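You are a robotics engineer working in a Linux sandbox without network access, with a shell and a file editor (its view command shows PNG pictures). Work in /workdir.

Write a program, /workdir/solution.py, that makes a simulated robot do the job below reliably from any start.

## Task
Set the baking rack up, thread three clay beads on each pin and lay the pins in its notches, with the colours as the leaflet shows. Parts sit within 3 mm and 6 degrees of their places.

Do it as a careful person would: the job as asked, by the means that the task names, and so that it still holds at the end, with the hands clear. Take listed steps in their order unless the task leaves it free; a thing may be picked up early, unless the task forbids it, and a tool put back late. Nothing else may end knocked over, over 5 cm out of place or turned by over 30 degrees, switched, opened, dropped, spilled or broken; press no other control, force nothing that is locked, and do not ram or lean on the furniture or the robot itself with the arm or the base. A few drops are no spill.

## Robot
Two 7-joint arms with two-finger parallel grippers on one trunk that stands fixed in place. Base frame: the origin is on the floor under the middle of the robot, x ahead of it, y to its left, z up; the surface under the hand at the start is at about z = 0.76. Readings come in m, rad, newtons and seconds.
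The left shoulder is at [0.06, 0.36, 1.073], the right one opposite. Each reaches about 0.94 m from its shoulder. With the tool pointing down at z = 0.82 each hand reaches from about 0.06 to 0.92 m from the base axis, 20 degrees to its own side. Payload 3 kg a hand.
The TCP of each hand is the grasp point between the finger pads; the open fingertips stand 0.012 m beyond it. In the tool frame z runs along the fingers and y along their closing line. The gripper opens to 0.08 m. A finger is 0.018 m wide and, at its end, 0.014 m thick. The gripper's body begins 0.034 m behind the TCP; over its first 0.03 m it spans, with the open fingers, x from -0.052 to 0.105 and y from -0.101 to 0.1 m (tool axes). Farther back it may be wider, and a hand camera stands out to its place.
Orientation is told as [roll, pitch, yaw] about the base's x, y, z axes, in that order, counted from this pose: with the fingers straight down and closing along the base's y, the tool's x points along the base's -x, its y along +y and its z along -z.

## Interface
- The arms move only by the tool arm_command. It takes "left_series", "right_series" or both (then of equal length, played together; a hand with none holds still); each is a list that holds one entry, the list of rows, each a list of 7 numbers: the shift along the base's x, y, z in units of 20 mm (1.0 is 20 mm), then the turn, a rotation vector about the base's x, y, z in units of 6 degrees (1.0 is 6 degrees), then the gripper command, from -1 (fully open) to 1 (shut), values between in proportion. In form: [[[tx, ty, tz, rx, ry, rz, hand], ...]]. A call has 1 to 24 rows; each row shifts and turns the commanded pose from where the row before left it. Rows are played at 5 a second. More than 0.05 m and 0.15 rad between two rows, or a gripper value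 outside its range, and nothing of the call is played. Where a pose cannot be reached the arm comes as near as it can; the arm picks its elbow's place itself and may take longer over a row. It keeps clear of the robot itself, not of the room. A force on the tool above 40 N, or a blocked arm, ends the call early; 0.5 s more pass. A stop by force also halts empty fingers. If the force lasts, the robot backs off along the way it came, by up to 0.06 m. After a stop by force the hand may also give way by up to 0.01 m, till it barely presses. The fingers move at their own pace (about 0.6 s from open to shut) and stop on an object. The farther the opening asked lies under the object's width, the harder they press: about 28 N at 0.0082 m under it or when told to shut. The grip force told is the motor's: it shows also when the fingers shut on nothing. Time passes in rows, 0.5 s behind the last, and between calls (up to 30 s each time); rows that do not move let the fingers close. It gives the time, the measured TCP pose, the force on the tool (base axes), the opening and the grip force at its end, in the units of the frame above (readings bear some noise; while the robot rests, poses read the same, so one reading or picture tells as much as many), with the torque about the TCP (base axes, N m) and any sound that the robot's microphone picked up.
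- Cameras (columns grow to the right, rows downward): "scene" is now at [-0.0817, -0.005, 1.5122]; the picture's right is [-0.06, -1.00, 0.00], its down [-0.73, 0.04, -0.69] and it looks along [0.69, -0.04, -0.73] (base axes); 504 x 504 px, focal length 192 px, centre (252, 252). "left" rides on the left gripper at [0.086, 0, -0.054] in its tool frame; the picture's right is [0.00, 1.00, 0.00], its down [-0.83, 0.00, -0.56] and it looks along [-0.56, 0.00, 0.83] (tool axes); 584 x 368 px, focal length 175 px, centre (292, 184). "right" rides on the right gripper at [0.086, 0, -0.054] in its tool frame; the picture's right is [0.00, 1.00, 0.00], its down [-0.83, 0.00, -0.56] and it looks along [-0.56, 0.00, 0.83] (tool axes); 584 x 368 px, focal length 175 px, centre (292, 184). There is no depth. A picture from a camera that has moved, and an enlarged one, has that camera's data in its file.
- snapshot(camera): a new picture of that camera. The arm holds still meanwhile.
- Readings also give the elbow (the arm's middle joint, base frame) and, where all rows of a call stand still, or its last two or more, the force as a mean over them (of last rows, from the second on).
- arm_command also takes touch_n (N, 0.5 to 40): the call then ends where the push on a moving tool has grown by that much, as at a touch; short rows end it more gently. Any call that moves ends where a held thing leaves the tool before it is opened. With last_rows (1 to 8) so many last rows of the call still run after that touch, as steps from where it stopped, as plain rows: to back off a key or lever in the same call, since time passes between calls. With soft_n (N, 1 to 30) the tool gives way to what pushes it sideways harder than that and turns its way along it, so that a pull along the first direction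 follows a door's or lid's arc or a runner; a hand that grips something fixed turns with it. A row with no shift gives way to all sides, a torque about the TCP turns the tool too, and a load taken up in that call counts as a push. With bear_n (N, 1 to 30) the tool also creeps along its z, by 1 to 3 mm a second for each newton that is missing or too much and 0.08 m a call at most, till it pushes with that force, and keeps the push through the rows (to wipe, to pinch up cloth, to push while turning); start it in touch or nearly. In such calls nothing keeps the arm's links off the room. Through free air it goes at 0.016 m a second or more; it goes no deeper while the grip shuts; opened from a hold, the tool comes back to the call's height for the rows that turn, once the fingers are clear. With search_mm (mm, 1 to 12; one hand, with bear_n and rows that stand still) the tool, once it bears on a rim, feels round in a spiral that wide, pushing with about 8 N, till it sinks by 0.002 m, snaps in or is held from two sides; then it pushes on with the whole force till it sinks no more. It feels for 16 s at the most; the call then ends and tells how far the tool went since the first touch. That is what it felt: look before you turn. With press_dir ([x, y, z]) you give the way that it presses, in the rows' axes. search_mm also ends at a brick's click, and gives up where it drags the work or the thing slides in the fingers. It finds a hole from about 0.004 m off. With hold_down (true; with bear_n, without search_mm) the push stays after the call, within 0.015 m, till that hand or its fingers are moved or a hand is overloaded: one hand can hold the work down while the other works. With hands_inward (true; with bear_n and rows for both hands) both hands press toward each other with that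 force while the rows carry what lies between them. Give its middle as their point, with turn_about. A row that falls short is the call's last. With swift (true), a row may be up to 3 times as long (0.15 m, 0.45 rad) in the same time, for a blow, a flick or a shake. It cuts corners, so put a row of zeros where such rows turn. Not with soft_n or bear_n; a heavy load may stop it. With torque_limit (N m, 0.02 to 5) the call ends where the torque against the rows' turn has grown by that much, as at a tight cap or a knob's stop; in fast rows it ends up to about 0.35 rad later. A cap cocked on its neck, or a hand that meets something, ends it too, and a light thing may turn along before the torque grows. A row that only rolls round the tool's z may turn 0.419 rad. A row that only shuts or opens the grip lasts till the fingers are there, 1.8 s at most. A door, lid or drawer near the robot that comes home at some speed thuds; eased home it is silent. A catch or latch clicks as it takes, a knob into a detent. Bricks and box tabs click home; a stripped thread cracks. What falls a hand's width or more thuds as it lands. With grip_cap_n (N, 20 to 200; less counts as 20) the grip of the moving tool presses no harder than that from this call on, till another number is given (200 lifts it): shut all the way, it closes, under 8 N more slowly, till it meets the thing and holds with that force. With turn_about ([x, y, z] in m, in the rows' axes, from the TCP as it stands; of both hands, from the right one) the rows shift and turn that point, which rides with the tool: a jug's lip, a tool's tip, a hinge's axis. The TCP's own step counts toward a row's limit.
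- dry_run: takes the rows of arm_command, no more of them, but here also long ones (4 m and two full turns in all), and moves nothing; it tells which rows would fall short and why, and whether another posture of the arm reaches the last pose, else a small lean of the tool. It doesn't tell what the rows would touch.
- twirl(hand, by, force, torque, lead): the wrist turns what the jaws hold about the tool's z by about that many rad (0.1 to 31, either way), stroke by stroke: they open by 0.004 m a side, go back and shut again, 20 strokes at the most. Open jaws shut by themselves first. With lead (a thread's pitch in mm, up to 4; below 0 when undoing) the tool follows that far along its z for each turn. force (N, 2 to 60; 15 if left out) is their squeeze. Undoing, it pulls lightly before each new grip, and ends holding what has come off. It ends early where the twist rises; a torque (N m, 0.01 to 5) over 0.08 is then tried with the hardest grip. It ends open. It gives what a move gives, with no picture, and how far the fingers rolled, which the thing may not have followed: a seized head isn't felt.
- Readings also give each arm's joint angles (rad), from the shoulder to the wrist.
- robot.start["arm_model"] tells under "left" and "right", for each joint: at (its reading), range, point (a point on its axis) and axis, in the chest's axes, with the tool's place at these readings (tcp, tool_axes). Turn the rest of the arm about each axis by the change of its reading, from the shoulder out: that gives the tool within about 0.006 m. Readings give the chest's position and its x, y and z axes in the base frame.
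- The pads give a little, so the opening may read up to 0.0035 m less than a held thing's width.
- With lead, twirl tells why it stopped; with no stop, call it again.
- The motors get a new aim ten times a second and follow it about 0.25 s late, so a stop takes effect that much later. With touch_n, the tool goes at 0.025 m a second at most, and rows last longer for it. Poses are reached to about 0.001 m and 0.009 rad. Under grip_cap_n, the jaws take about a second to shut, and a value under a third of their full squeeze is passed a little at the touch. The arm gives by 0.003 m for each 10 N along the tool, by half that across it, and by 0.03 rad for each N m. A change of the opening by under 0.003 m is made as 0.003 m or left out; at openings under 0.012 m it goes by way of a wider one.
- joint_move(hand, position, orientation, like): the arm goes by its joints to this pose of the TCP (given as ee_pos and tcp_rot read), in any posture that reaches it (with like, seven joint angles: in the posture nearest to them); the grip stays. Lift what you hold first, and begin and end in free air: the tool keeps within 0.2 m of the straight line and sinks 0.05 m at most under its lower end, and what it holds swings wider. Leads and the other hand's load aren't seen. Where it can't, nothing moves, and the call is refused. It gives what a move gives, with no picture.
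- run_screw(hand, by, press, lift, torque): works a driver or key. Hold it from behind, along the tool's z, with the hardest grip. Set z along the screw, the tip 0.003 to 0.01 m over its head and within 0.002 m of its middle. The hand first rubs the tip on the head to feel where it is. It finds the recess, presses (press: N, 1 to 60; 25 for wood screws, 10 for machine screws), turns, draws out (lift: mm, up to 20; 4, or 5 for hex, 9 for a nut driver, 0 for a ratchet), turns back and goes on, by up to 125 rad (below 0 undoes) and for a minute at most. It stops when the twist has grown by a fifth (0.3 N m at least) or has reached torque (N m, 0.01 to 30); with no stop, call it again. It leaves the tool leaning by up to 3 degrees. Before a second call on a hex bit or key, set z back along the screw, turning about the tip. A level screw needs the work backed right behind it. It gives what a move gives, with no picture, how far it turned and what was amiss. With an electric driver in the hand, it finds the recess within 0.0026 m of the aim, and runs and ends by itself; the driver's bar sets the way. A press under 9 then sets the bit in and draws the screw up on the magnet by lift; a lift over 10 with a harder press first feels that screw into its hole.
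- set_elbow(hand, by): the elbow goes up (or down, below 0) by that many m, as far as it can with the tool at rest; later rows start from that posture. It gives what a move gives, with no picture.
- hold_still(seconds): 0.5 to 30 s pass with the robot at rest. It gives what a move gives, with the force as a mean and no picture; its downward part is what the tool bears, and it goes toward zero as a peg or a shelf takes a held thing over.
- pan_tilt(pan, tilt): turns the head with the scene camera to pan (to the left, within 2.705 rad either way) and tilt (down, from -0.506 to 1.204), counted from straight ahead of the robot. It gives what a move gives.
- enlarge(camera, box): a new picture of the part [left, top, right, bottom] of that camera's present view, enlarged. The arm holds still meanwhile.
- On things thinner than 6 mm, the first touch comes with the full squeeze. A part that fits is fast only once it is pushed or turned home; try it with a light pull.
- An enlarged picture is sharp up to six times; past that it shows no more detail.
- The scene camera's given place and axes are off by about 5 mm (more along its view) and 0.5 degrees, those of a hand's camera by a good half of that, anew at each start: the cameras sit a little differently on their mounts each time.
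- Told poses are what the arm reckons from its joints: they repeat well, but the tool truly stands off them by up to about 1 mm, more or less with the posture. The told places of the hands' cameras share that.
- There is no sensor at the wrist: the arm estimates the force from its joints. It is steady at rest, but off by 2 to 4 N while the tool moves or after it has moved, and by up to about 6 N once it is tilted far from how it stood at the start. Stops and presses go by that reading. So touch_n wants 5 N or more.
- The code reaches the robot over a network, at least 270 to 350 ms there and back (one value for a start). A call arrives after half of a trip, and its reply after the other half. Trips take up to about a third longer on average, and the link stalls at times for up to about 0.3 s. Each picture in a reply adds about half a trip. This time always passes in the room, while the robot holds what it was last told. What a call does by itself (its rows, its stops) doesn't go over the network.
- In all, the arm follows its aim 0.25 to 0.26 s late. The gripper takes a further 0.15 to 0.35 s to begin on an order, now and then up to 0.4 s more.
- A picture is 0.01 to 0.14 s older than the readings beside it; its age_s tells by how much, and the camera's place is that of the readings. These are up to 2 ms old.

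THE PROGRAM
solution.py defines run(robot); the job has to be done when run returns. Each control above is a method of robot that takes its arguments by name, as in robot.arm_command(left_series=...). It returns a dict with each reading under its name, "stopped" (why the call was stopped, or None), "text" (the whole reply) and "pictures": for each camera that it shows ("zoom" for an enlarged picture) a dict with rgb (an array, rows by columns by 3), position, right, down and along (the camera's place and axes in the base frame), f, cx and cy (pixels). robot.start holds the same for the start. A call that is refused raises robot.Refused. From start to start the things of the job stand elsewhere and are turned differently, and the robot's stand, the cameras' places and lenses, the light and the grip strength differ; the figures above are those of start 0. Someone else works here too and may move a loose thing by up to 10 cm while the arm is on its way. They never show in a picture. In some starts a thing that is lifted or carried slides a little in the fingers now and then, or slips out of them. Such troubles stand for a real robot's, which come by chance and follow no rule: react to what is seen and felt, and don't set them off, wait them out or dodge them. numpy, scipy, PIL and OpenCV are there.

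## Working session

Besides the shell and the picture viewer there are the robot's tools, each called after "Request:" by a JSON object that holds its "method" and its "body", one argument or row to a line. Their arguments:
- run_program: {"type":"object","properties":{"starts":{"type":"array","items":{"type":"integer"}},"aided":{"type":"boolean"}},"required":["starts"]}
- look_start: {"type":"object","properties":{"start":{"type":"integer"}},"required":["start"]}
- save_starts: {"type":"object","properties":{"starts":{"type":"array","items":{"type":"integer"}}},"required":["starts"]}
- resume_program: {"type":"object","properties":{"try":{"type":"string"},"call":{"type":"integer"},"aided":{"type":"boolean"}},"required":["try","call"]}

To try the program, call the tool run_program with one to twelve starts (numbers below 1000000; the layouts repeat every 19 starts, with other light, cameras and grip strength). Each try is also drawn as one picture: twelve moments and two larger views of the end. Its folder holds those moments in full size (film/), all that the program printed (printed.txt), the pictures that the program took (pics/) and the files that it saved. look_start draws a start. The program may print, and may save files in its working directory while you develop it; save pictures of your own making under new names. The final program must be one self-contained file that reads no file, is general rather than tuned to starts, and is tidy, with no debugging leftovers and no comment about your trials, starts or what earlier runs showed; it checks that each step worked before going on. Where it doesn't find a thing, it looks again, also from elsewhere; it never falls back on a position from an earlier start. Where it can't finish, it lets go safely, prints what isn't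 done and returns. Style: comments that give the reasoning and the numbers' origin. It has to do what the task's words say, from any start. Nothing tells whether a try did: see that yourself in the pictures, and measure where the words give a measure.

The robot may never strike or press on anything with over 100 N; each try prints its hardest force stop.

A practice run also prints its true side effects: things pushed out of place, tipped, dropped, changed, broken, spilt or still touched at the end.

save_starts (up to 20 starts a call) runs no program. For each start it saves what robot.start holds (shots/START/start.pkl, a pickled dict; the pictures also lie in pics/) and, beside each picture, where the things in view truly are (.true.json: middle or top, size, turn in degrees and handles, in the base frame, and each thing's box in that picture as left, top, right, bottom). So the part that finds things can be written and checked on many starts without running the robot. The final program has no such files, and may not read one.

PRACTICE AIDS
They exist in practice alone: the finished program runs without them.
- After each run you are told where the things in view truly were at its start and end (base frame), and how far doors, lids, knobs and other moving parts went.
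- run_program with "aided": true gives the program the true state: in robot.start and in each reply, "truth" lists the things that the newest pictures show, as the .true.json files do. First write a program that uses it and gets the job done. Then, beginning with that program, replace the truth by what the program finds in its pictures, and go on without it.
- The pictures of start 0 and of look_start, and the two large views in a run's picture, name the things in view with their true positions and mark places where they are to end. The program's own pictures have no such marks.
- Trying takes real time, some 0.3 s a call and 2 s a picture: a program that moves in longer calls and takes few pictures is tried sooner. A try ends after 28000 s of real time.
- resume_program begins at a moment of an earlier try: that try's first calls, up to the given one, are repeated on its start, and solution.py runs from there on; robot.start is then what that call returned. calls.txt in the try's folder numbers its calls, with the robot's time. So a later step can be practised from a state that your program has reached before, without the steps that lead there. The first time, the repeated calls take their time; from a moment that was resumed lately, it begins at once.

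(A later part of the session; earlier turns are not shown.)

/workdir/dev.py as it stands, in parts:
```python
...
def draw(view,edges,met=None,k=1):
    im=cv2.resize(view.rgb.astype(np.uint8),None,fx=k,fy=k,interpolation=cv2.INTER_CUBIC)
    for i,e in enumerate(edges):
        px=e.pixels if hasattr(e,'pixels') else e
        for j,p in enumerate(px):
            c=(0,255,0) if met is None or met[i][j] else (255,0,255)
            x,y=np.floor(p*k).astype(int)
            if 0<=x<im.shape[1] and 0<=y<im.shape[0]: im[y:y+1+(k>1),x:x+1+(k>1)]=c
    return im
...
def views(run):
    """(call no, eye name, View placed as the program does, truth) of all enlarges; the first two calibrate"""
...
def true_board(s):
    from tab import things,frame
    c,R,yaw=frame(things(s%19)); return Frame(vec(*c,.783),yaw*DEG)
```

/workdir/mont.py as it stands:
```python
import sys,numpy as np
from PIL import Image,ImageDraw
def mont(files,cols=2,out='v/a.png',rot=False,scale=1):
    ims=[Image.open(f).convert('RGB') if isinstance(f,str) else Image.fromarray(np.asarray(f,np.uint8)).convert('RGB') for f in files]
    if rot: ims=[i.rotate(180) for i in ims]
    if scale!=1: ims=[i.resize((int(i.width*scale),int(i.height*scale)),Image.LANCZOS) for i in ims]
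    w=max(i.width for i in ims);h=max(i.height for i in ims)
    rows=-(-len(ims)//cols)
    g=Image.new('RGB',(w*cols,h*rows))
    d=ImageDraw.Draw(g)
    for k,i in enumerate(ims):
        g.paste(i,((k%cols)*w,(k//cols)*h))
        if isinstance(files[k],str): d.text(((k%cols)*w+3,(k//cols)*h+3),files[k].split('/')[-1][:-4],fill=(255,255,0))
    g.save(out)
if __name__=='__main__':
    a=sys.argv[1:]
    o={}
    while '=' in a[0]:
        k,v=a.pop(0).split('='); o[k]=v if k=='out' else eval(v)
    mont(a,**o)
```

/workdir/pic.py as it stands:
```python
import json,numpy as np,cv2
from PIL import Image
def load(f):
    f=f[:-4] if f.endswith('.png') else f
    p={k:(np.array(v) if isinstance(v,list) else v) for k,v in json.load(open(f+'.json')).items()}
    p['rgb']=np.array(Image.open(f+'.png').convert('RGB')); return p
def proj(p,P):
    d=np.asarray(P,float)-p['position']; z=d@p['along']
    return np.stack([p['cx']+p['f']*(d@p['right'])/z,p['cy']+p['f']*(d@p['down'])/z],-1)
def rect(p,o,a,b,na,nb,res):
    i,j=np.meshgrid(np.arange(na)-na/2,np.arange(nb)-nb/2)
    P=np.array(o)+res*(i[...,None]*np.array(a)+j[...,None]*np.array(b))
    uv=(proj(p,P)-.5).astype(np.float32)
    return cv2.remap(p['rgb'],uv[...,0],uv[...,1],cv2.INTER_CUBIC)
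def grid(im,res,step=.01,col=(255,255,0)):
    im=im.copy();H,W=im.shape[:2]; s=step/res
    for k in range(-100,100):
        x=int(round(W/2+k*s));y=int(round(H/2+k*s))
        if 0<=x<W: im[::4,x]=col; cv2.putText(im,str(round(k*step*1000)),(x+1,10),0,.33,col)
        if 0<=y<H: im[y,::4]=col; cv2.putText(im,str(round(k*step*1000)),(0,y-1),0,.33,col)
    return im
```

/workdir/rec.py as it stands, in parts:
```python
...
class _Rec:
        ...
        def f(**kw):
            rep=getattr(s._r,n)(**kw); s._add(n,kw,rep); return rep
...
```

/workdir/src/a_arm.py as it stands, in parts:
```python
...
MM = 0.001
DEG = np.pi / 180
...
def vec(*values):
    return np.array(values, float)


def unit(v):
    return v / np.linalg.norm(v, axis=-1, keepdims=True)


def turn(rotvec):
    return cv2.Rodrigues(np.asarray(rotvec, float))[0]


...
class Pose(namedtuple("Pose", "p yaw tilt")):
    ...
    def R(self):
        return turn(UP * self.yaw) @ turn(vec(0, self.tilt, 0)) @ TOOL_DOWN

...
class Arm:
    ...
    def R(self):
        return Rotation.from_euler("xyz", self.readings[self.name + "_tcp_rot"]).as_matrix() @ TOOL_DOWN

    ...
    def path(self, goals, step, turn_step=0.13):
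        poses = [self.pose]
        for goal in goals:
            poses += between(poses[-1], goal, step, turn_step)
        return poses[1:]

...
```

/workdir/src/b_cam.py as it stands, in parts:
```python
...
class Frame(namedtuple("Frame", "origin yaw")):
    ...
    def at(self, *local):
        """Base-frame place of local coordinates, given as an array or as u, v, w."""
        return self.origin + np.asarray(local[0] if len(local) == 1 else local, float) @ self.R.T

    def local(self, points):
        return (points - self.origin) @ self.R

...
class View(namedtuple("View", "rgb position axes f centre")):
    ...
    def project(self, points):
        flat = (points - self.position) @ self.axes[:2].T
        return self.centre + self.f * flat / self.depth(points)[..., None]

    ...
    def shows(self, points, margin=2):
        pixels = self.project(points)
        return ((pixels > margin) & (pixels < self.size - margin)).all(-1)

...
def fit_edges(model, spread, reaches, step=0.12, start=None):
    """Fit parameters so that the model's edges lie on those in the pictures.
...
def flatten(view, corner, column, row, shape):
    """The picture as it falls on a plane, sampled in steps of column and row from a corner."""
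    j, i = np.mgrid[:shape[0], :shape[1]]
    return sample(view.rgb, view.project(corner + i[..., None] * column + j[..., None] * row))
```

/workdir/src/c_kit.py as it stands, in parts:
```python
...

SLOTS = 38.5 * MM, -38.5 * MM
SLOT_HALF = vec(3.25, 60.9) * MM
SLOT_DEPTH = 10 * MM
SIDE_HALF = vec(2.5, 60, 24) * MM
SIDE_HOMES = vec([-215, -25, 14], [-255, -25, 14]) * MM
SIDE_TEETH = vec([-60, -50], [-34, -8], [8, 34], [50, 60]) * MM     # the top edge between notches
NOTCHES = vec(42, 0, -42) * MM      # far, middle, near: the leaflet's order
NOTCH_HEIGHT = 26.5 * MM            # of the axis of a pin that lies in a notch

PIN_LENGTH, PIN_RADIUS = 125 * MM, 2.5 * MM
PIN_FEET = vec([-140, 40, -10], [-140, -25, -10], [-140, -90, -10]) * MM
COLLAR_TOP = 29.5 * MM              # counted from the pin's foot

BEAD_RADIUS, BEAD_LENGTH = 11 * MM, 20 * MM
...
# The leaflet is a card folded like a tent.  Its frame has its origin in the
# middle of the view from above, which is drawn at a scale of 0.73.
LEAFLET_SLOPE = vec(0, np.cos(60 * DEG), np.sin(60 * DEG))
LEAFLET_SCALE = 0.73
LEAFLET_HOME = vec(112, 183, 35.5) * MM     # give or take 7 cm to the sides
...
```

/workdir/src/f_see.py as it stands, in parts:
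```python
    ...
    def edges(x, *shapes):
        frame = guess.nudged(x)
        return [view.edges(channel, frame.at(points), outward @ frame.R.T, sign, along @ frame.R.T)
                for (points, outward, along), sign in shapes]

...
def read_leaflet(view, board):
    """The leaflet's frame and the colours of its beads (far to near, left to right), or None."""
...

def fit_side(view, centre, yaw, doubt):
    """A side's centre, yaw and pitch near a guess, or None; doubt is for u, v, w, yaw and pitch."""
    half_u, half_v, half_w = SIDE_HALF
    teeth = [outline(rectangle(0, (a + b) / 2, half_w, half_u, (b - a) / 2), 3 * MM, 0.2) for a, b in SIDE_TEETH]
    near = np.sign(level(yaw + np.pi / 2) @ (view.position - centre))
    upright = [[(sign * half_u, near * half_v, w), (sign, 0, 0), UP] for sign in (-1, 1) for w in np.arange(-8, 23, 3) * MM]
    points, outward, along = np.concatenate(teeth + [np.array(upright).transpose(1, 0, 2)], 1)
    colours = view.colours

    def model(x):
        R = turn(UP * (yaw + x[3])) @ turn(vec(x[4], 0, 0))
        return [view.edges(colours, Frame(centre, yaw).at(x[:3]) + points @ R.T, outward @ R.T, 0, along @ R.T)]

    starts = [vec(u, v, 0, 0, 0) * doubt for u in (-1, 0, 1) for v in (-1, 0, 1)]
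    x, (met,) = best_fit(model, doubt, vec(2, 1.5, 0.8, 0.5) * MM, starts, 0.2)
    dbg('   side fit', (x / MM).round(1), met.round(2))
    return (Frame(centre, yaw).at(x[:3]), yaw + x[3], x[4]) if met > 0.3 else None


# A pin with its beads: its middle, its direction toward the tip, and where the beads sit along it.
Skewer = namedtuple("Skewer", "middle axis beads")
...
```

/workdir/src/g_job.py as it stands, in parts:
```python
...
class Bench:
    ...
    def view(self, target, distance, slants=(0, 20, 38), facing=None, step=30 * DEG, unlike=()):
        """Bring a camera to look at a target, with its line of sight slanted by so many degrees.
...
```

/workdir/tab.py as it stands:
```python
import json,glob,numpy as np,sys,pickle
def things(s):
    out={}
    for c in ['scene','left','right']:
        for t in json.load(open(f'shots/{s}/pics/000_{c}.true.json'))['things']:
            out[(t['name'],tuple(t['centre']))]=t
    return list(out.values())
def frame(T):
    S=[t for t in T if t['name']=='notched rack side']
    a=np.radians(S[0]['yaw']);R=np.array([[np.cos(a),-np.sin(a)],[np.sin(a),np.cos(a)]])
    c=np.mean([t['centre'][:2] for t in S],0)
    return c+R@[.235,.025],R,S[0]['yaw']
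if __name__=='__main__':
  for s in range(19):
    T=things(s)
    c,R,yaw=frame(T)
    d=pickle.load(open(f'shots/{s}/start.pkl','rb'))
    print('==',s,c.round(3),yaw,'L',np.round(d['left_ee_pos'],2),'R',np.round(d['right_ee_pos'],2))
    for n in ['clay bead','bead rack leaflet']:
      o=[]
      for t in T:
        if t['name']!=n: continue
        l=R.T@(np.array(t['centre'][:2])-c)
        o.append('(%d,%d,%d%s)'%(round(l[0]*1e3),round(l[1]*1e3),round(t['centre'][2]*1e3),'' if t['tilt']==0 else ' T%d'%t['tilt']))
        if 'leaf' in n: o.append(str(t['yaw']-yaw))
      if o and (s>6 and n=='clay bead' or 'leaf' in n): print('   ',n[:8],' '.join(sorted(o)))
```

View /workdir/v/a.png

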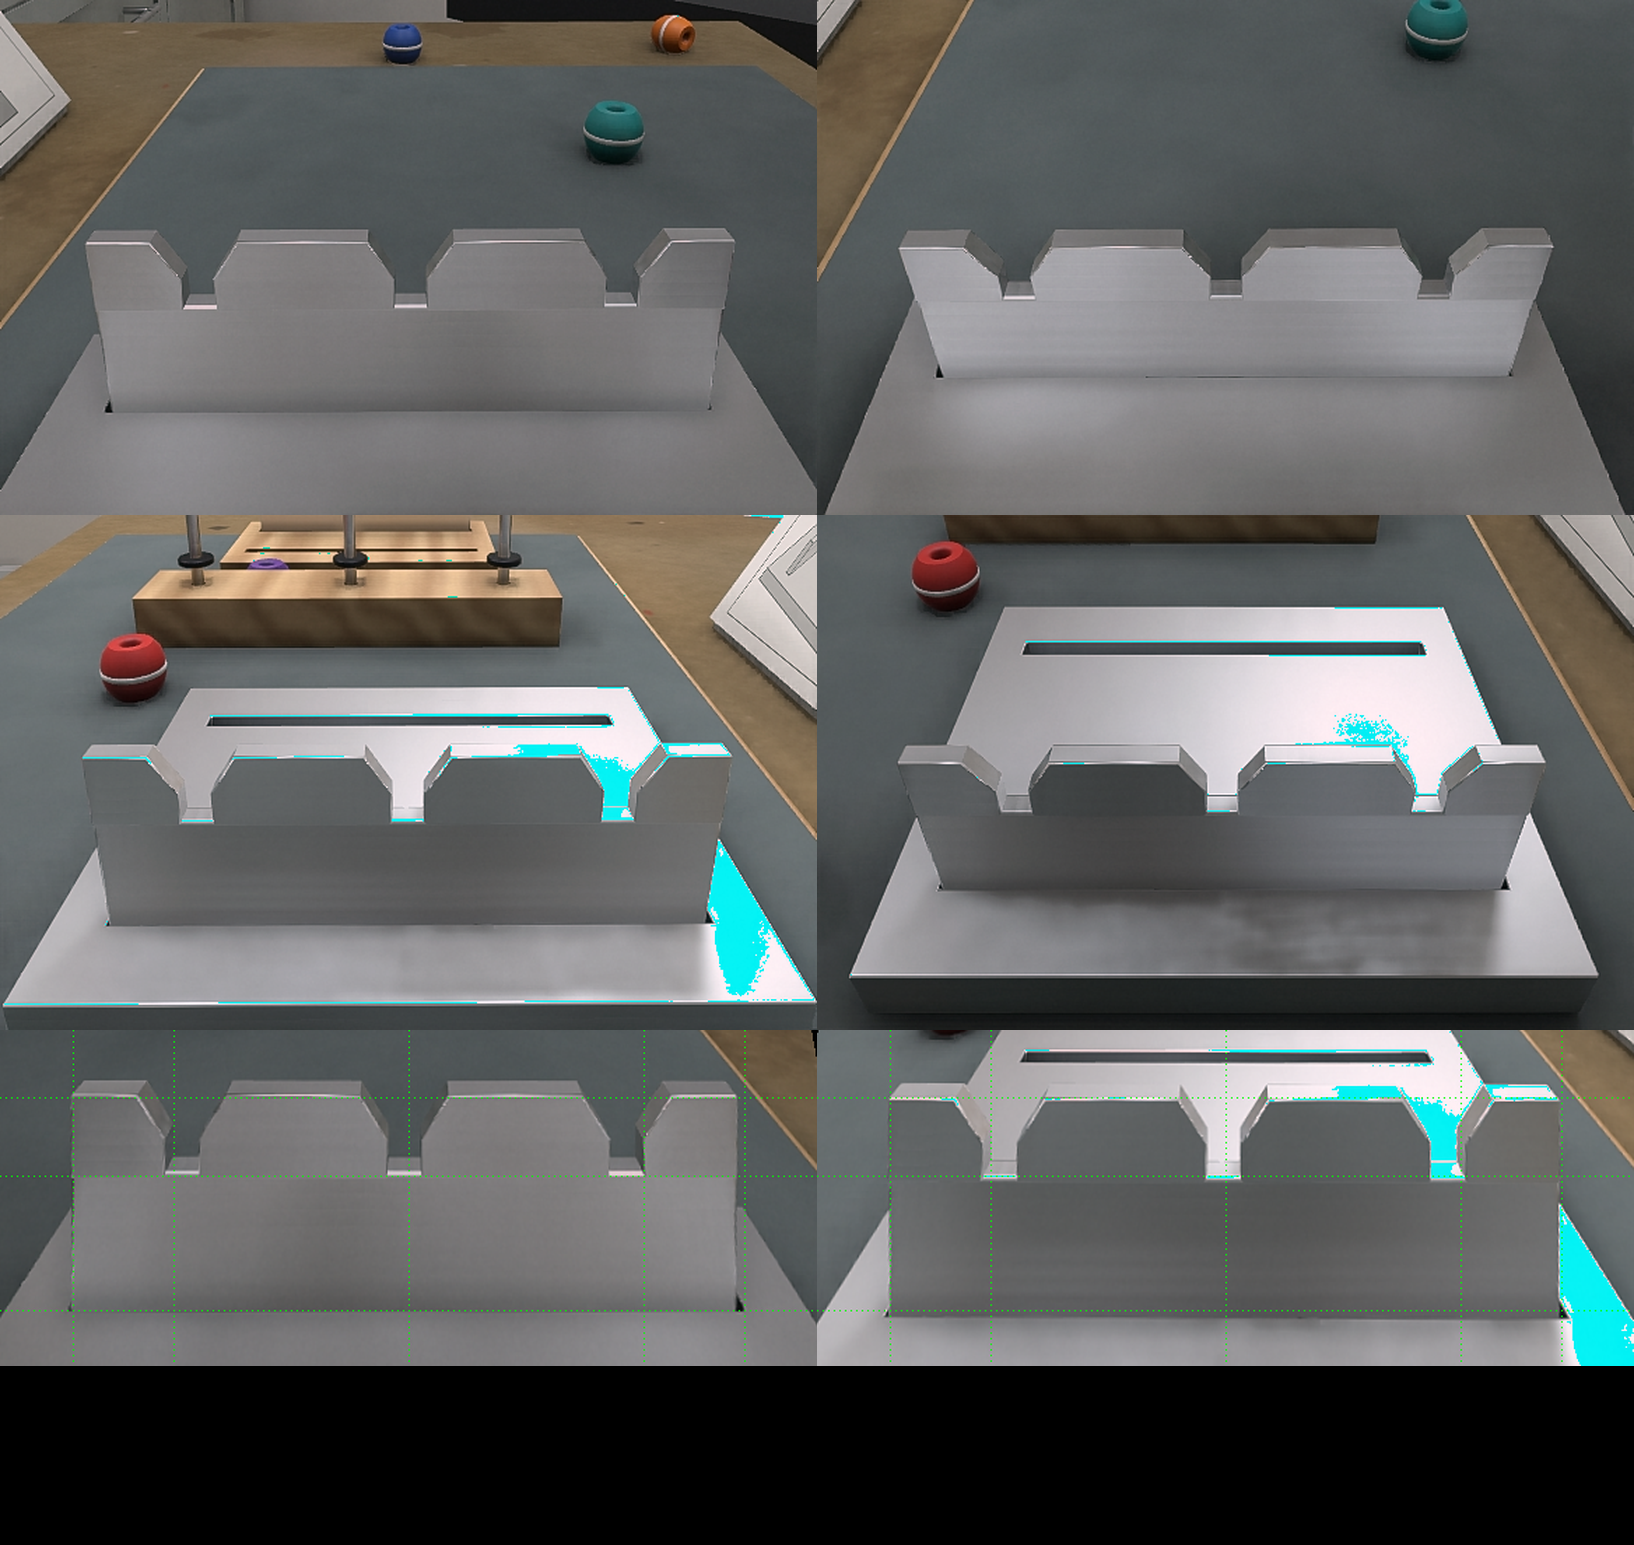

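```bash
cd /workdir && sed -i 's/view.rgb.astype(np.uint8)/np.clip(view.rgb,0,255).astype(np.uint8)/' dev.py && sed -i 's/np.asarray(f,np.uint8)/np.clip(np.nan_to_num(f),0,255).astype(np.uint8)/' mont.py && cat > t1.py <<'E'
from dev import *
ims=[]
for run,s in (('runs/017_start1',1),('runs/018_start3',3)):
    S=views(run); B=true_board(s); v=S[4].view
    fr,col=read_leaflet(v,B)
    k=0.2*MM*0.7665
    c=fr.R[:,0]*k; r=-fr.R@LEAFLET_SLOPE*k
    im=np.nan_to_num(flatten(v,fr.origin-400*c-400*r,c,r,(800,800)))
    for u in (-62.5,-33,-30,-20,0,20,30,62.5): im[::6,int(400+u*5)]=(255,0,0)
    for w in (-40,0,40): im[int(400+w*5),::6]=(255,0,0)
    ims.append(im)
mont(ims,2)
E
python t1.py | cut -c1-300; python - <<'E'
import sys; sys.path.insert(0,'/workdir')
from tab import things
for t in things(1):
    if 'bead ' in t['name'] and 'clay' not in t['name'] or 'rack' in t['name']: print(t)
E
```

```text
{'name': 'notched rack side', 'centre': [0.635, 0.265, 0.797], 'size': [0.005, 0.12, 0.048], 'yaw': -90.0, 'tilt': 0, 'foot_top_z': [0.773, 0.821], 'box': [489, 98, 554, 163]}
{'name': 'notched rack side', 'centre': [0.635, 0.225, 0.797], 'size': [0.005, 0.12, 0.048], 'yaw': -90.0, 'tilt': 0, 'foot_top_z': [0.773, 0.821], 'box': [471, 98, 531, 163]}
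{'name': 'bead pin', 'centre': [0.57, 0.15, 0.835], 'size': [0.015, 0.015, 0.125], 'yaw': -90.0, 'tilt': 0, 'foot_top_z': [0.773, 0.898], 'box': [473, 92, 543, 108]}
{'name': 'bead pin', 'centre': [0.635, 0.15, 0.835], 'size': [0.015, 0.015, 0.125], 'yaw': -90.0, 'tilt': 0, 'foot_top_z': [0.773, 0.898], 'box': [454, 128, 510, 152]}
{'name': 'bead pin', 'centre': [0.7, 0.15, 0.835], 'size': [0.015, 0.015, 0.125], 'yaw': -90.0, 'tilt': 0, 'foot_top_z': [0.773, 0.898], 'box': [440, 158, 484, 186]}
{'name': 'bead board', 'centre': [0.62, 0.01, 0.775], 'size': [0.6, 0.3, 0.031], 'yaw': -90.0, 'tilt': 0, 'foot_top_z': [0.76, 0.791], 'box': [234, 26, 584, 179]}
{'name': 'baking rack base', 'centre': [0.66, 0.01, 0.776], 'size': [0.12, 0.144, 0.014], 'yaw': -90.0, 'tilt': 0, 'foot_top_z': [0.769, 0.783], 'box': [349, 104, 425, 169]}
```

View /workdir/v/a.png

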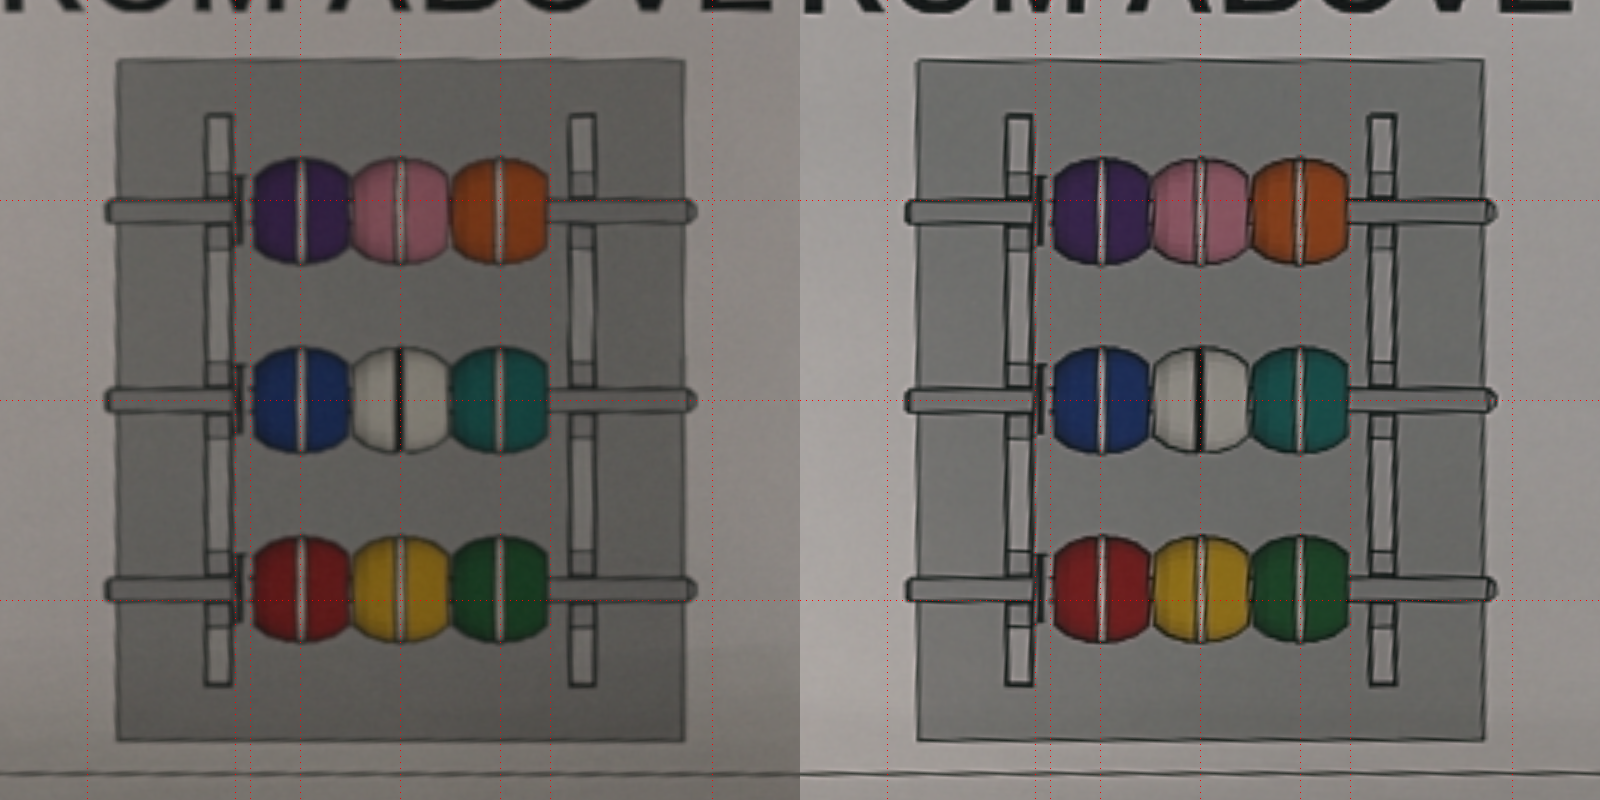

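```bash
cd /workdir && cp -r src src_v1 && cat > src/0_dbg.py <<'E'
_log = []
def dbg(*a):
    _log.append(' '.join(str(x) for x in a))
    if __name__ in ('dev', '__main__'): print(_log[-1])
E
python - <<'E'
p='src/c_kit.py'; s=open(p).read()
a=s.index("SLOTS = "); b=s.index("NOTCH_HEIGHT")
s=s[:a]+'''SLOTS = 38.5 * MM, -38.5 * MM
SLOT_HALF = vec(3.25, 60.9) * MM
SLOT_DEPTH = 10 * MM
SIDE_HALF = vec(2.5, 60, 24) * MM
# A side's middle as it stands in the holder, and in the base.
SIDE_HOMES = vec([-215, -25, 14], [-255, -25, 14]) * MM
SIDE_SEATS = np.array([(u, 0, SIDE_HALF[2] - SLOT_DEPTH) for u in SLOTS])
NOTCHES = vec(40, 0, -40) * MM      # far, middle, near: the leaflet's order
NOTCH_OUTLINE = vec([7.6, 24], [3.1, 16.5], [3.1, 10], [-3.1, 10], [-3.1, 16.5], [-7.6, 24]) * MM
# The part of a side's outline (v, w) that stands out of a slot, anticlockwise.
SIDE_OUTLINE = np.concatenate([vec([60, -10], [60, 24]) * MM, *(NOTCH_OUTLINE + (v, 0) for v in NOTCHES),
                               vec([-60, 24], [-60, -10]) * MM])
'''+s[b:]
s=s.replace("LEAFLET_SCALE = 0.73","LEAFLET_SCALE = 0.726").replace("scale of 0.73","scale of 0.726")
open(p,'w').write(s)

p='src/f_see.py'; s=open(p).read()
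a=s.index("def fit_side"); b=s.index("# A pin with its beads")
s=s[:a]+'''# A side: its middle, and its own axes (across, along and up) as columns.
Plate = namedtuple("Plate", "centre R")


def plate_edges(plate, camera):
    """Points, outward normals and directions, in its own axes, of the edges that a side shows."""
    camera = (camera - plate.centre) @ plate.R
    face = vec(np.sign(camera[0]) * SIDE_HALF[0], 0, 0)
    parts = []
    for a, b in zip(SIDE_OUTLINE, SIDE_OUTLINE[1:]):
        a, b = np.r_[0, a], np.r_[0, b]
        points = a + np.linspace(0.2, 0.8, 2 + int(np.linalg.norm(b - a) / (5 * MM)))[:, None] * (b - a)
        along = unit(b - a)
        outward = np.cross(along, vec(1, 0, 0))
        # Where the camera sees onto the narrow face, its far edge shows as well.
        for offset in (face, -face) if unit(camera - a) @ outward > 0.4 else (face,):
            parts.append(np.stack(np.broadcast_arrays(points + offset, outward, along)))
    return np.concatenate(parts, 1)


def fit_side(view, guesses, doubt):
    """A side near one of the guesses, or None; doubt is for its shifts and turns in its own axes."""
    colours = view.colours
    fits = []
    for guess in guesses:
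        points, outward, along = plate_edges(guess, view.position)

        def placed(x):
            return Plate(guess.centre + guess.R @ x[:3], guess.R @ turn(x[3:]))

        def model(x):
            centre, R = placed(x)
            return [view.edges(colours, centre + points @ R.T, outward @ R.T, 0, along @ R.T)]

        x, (met,) = fit_edges(model, doubt, vec(3, 2, 1.2, 0.7, 0.5) * MM, 0.2)
        fits.append((met.mean(), placed(x)))
    share, plate = max(fits, key=lambda fit: fit[0])
    dbg('   side fit', np.array([f[0] for f in fits]).round(2))
    return plate if share > 0.55 else None


'''+s[b:]
open(p,'w').write(s)
E
cat > t1.py <<'E'
from dev import *
S=views('runs/018_start3')
B=true_board(3)
ims=[]
for s in S[-4:]:
    c=B.at(SIDE_SEATS[0]); t=time.time()
    G=[Plate(c,B.R)]+[Plate(c+B.R@vec(0,v*MM,5*MM),B.R@turn(vec(np.sign(v)*5*DEG,0,0))) for v in (-14,-8,-3,3,8,14)]
    p=fit_side(s.view,G,vec(1*MM,3*MM,2*MM,2*DEG,1*DEG,.5*DEG))
    print(((B.local(p.centre)-SIDE_SEATS[0])/MM).round(1),(Rotation.from_matrix(B.R.T@p.R).as_rotvec()/DEG).round(1),time.time()-t)
    ims.append(draw(s.view,[s.view.project(p.centre+plate_edges(p,s.view.position)[0]@p.R.T)],None,2)[100:600])
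mont(ims[1:3],1,rot=True)
E
python t1.py
```

```text
   side fit [0.87 0.06 0.14 0.44 0.31 0.16 0.07]
[ 0.9 -0.9 -0.7] [-0.2  0.6 -0.1] 0.055555105209350586
   side fit [0.71 0.09 0.14 0.33 0.18 0.12 0.12]
[ 0.6 -1.  -0.5] [-0.1  1.2  0. ] 0.05613541603088379
   side fit [0.68 0.13 0.16 0.17 0.19 0.15 0.1 ]
[ 0.  -0.5 -0.6] [-0.1 -0.3  0.1] 0.05549335479736328
   side fit [0.7  0.06 0.13 0.33 0.39 0.13 0.1 ]
[-0.3 -0.5 -0.3] [ 0.2  0.8 -0.2] 0.05590534210205078
```

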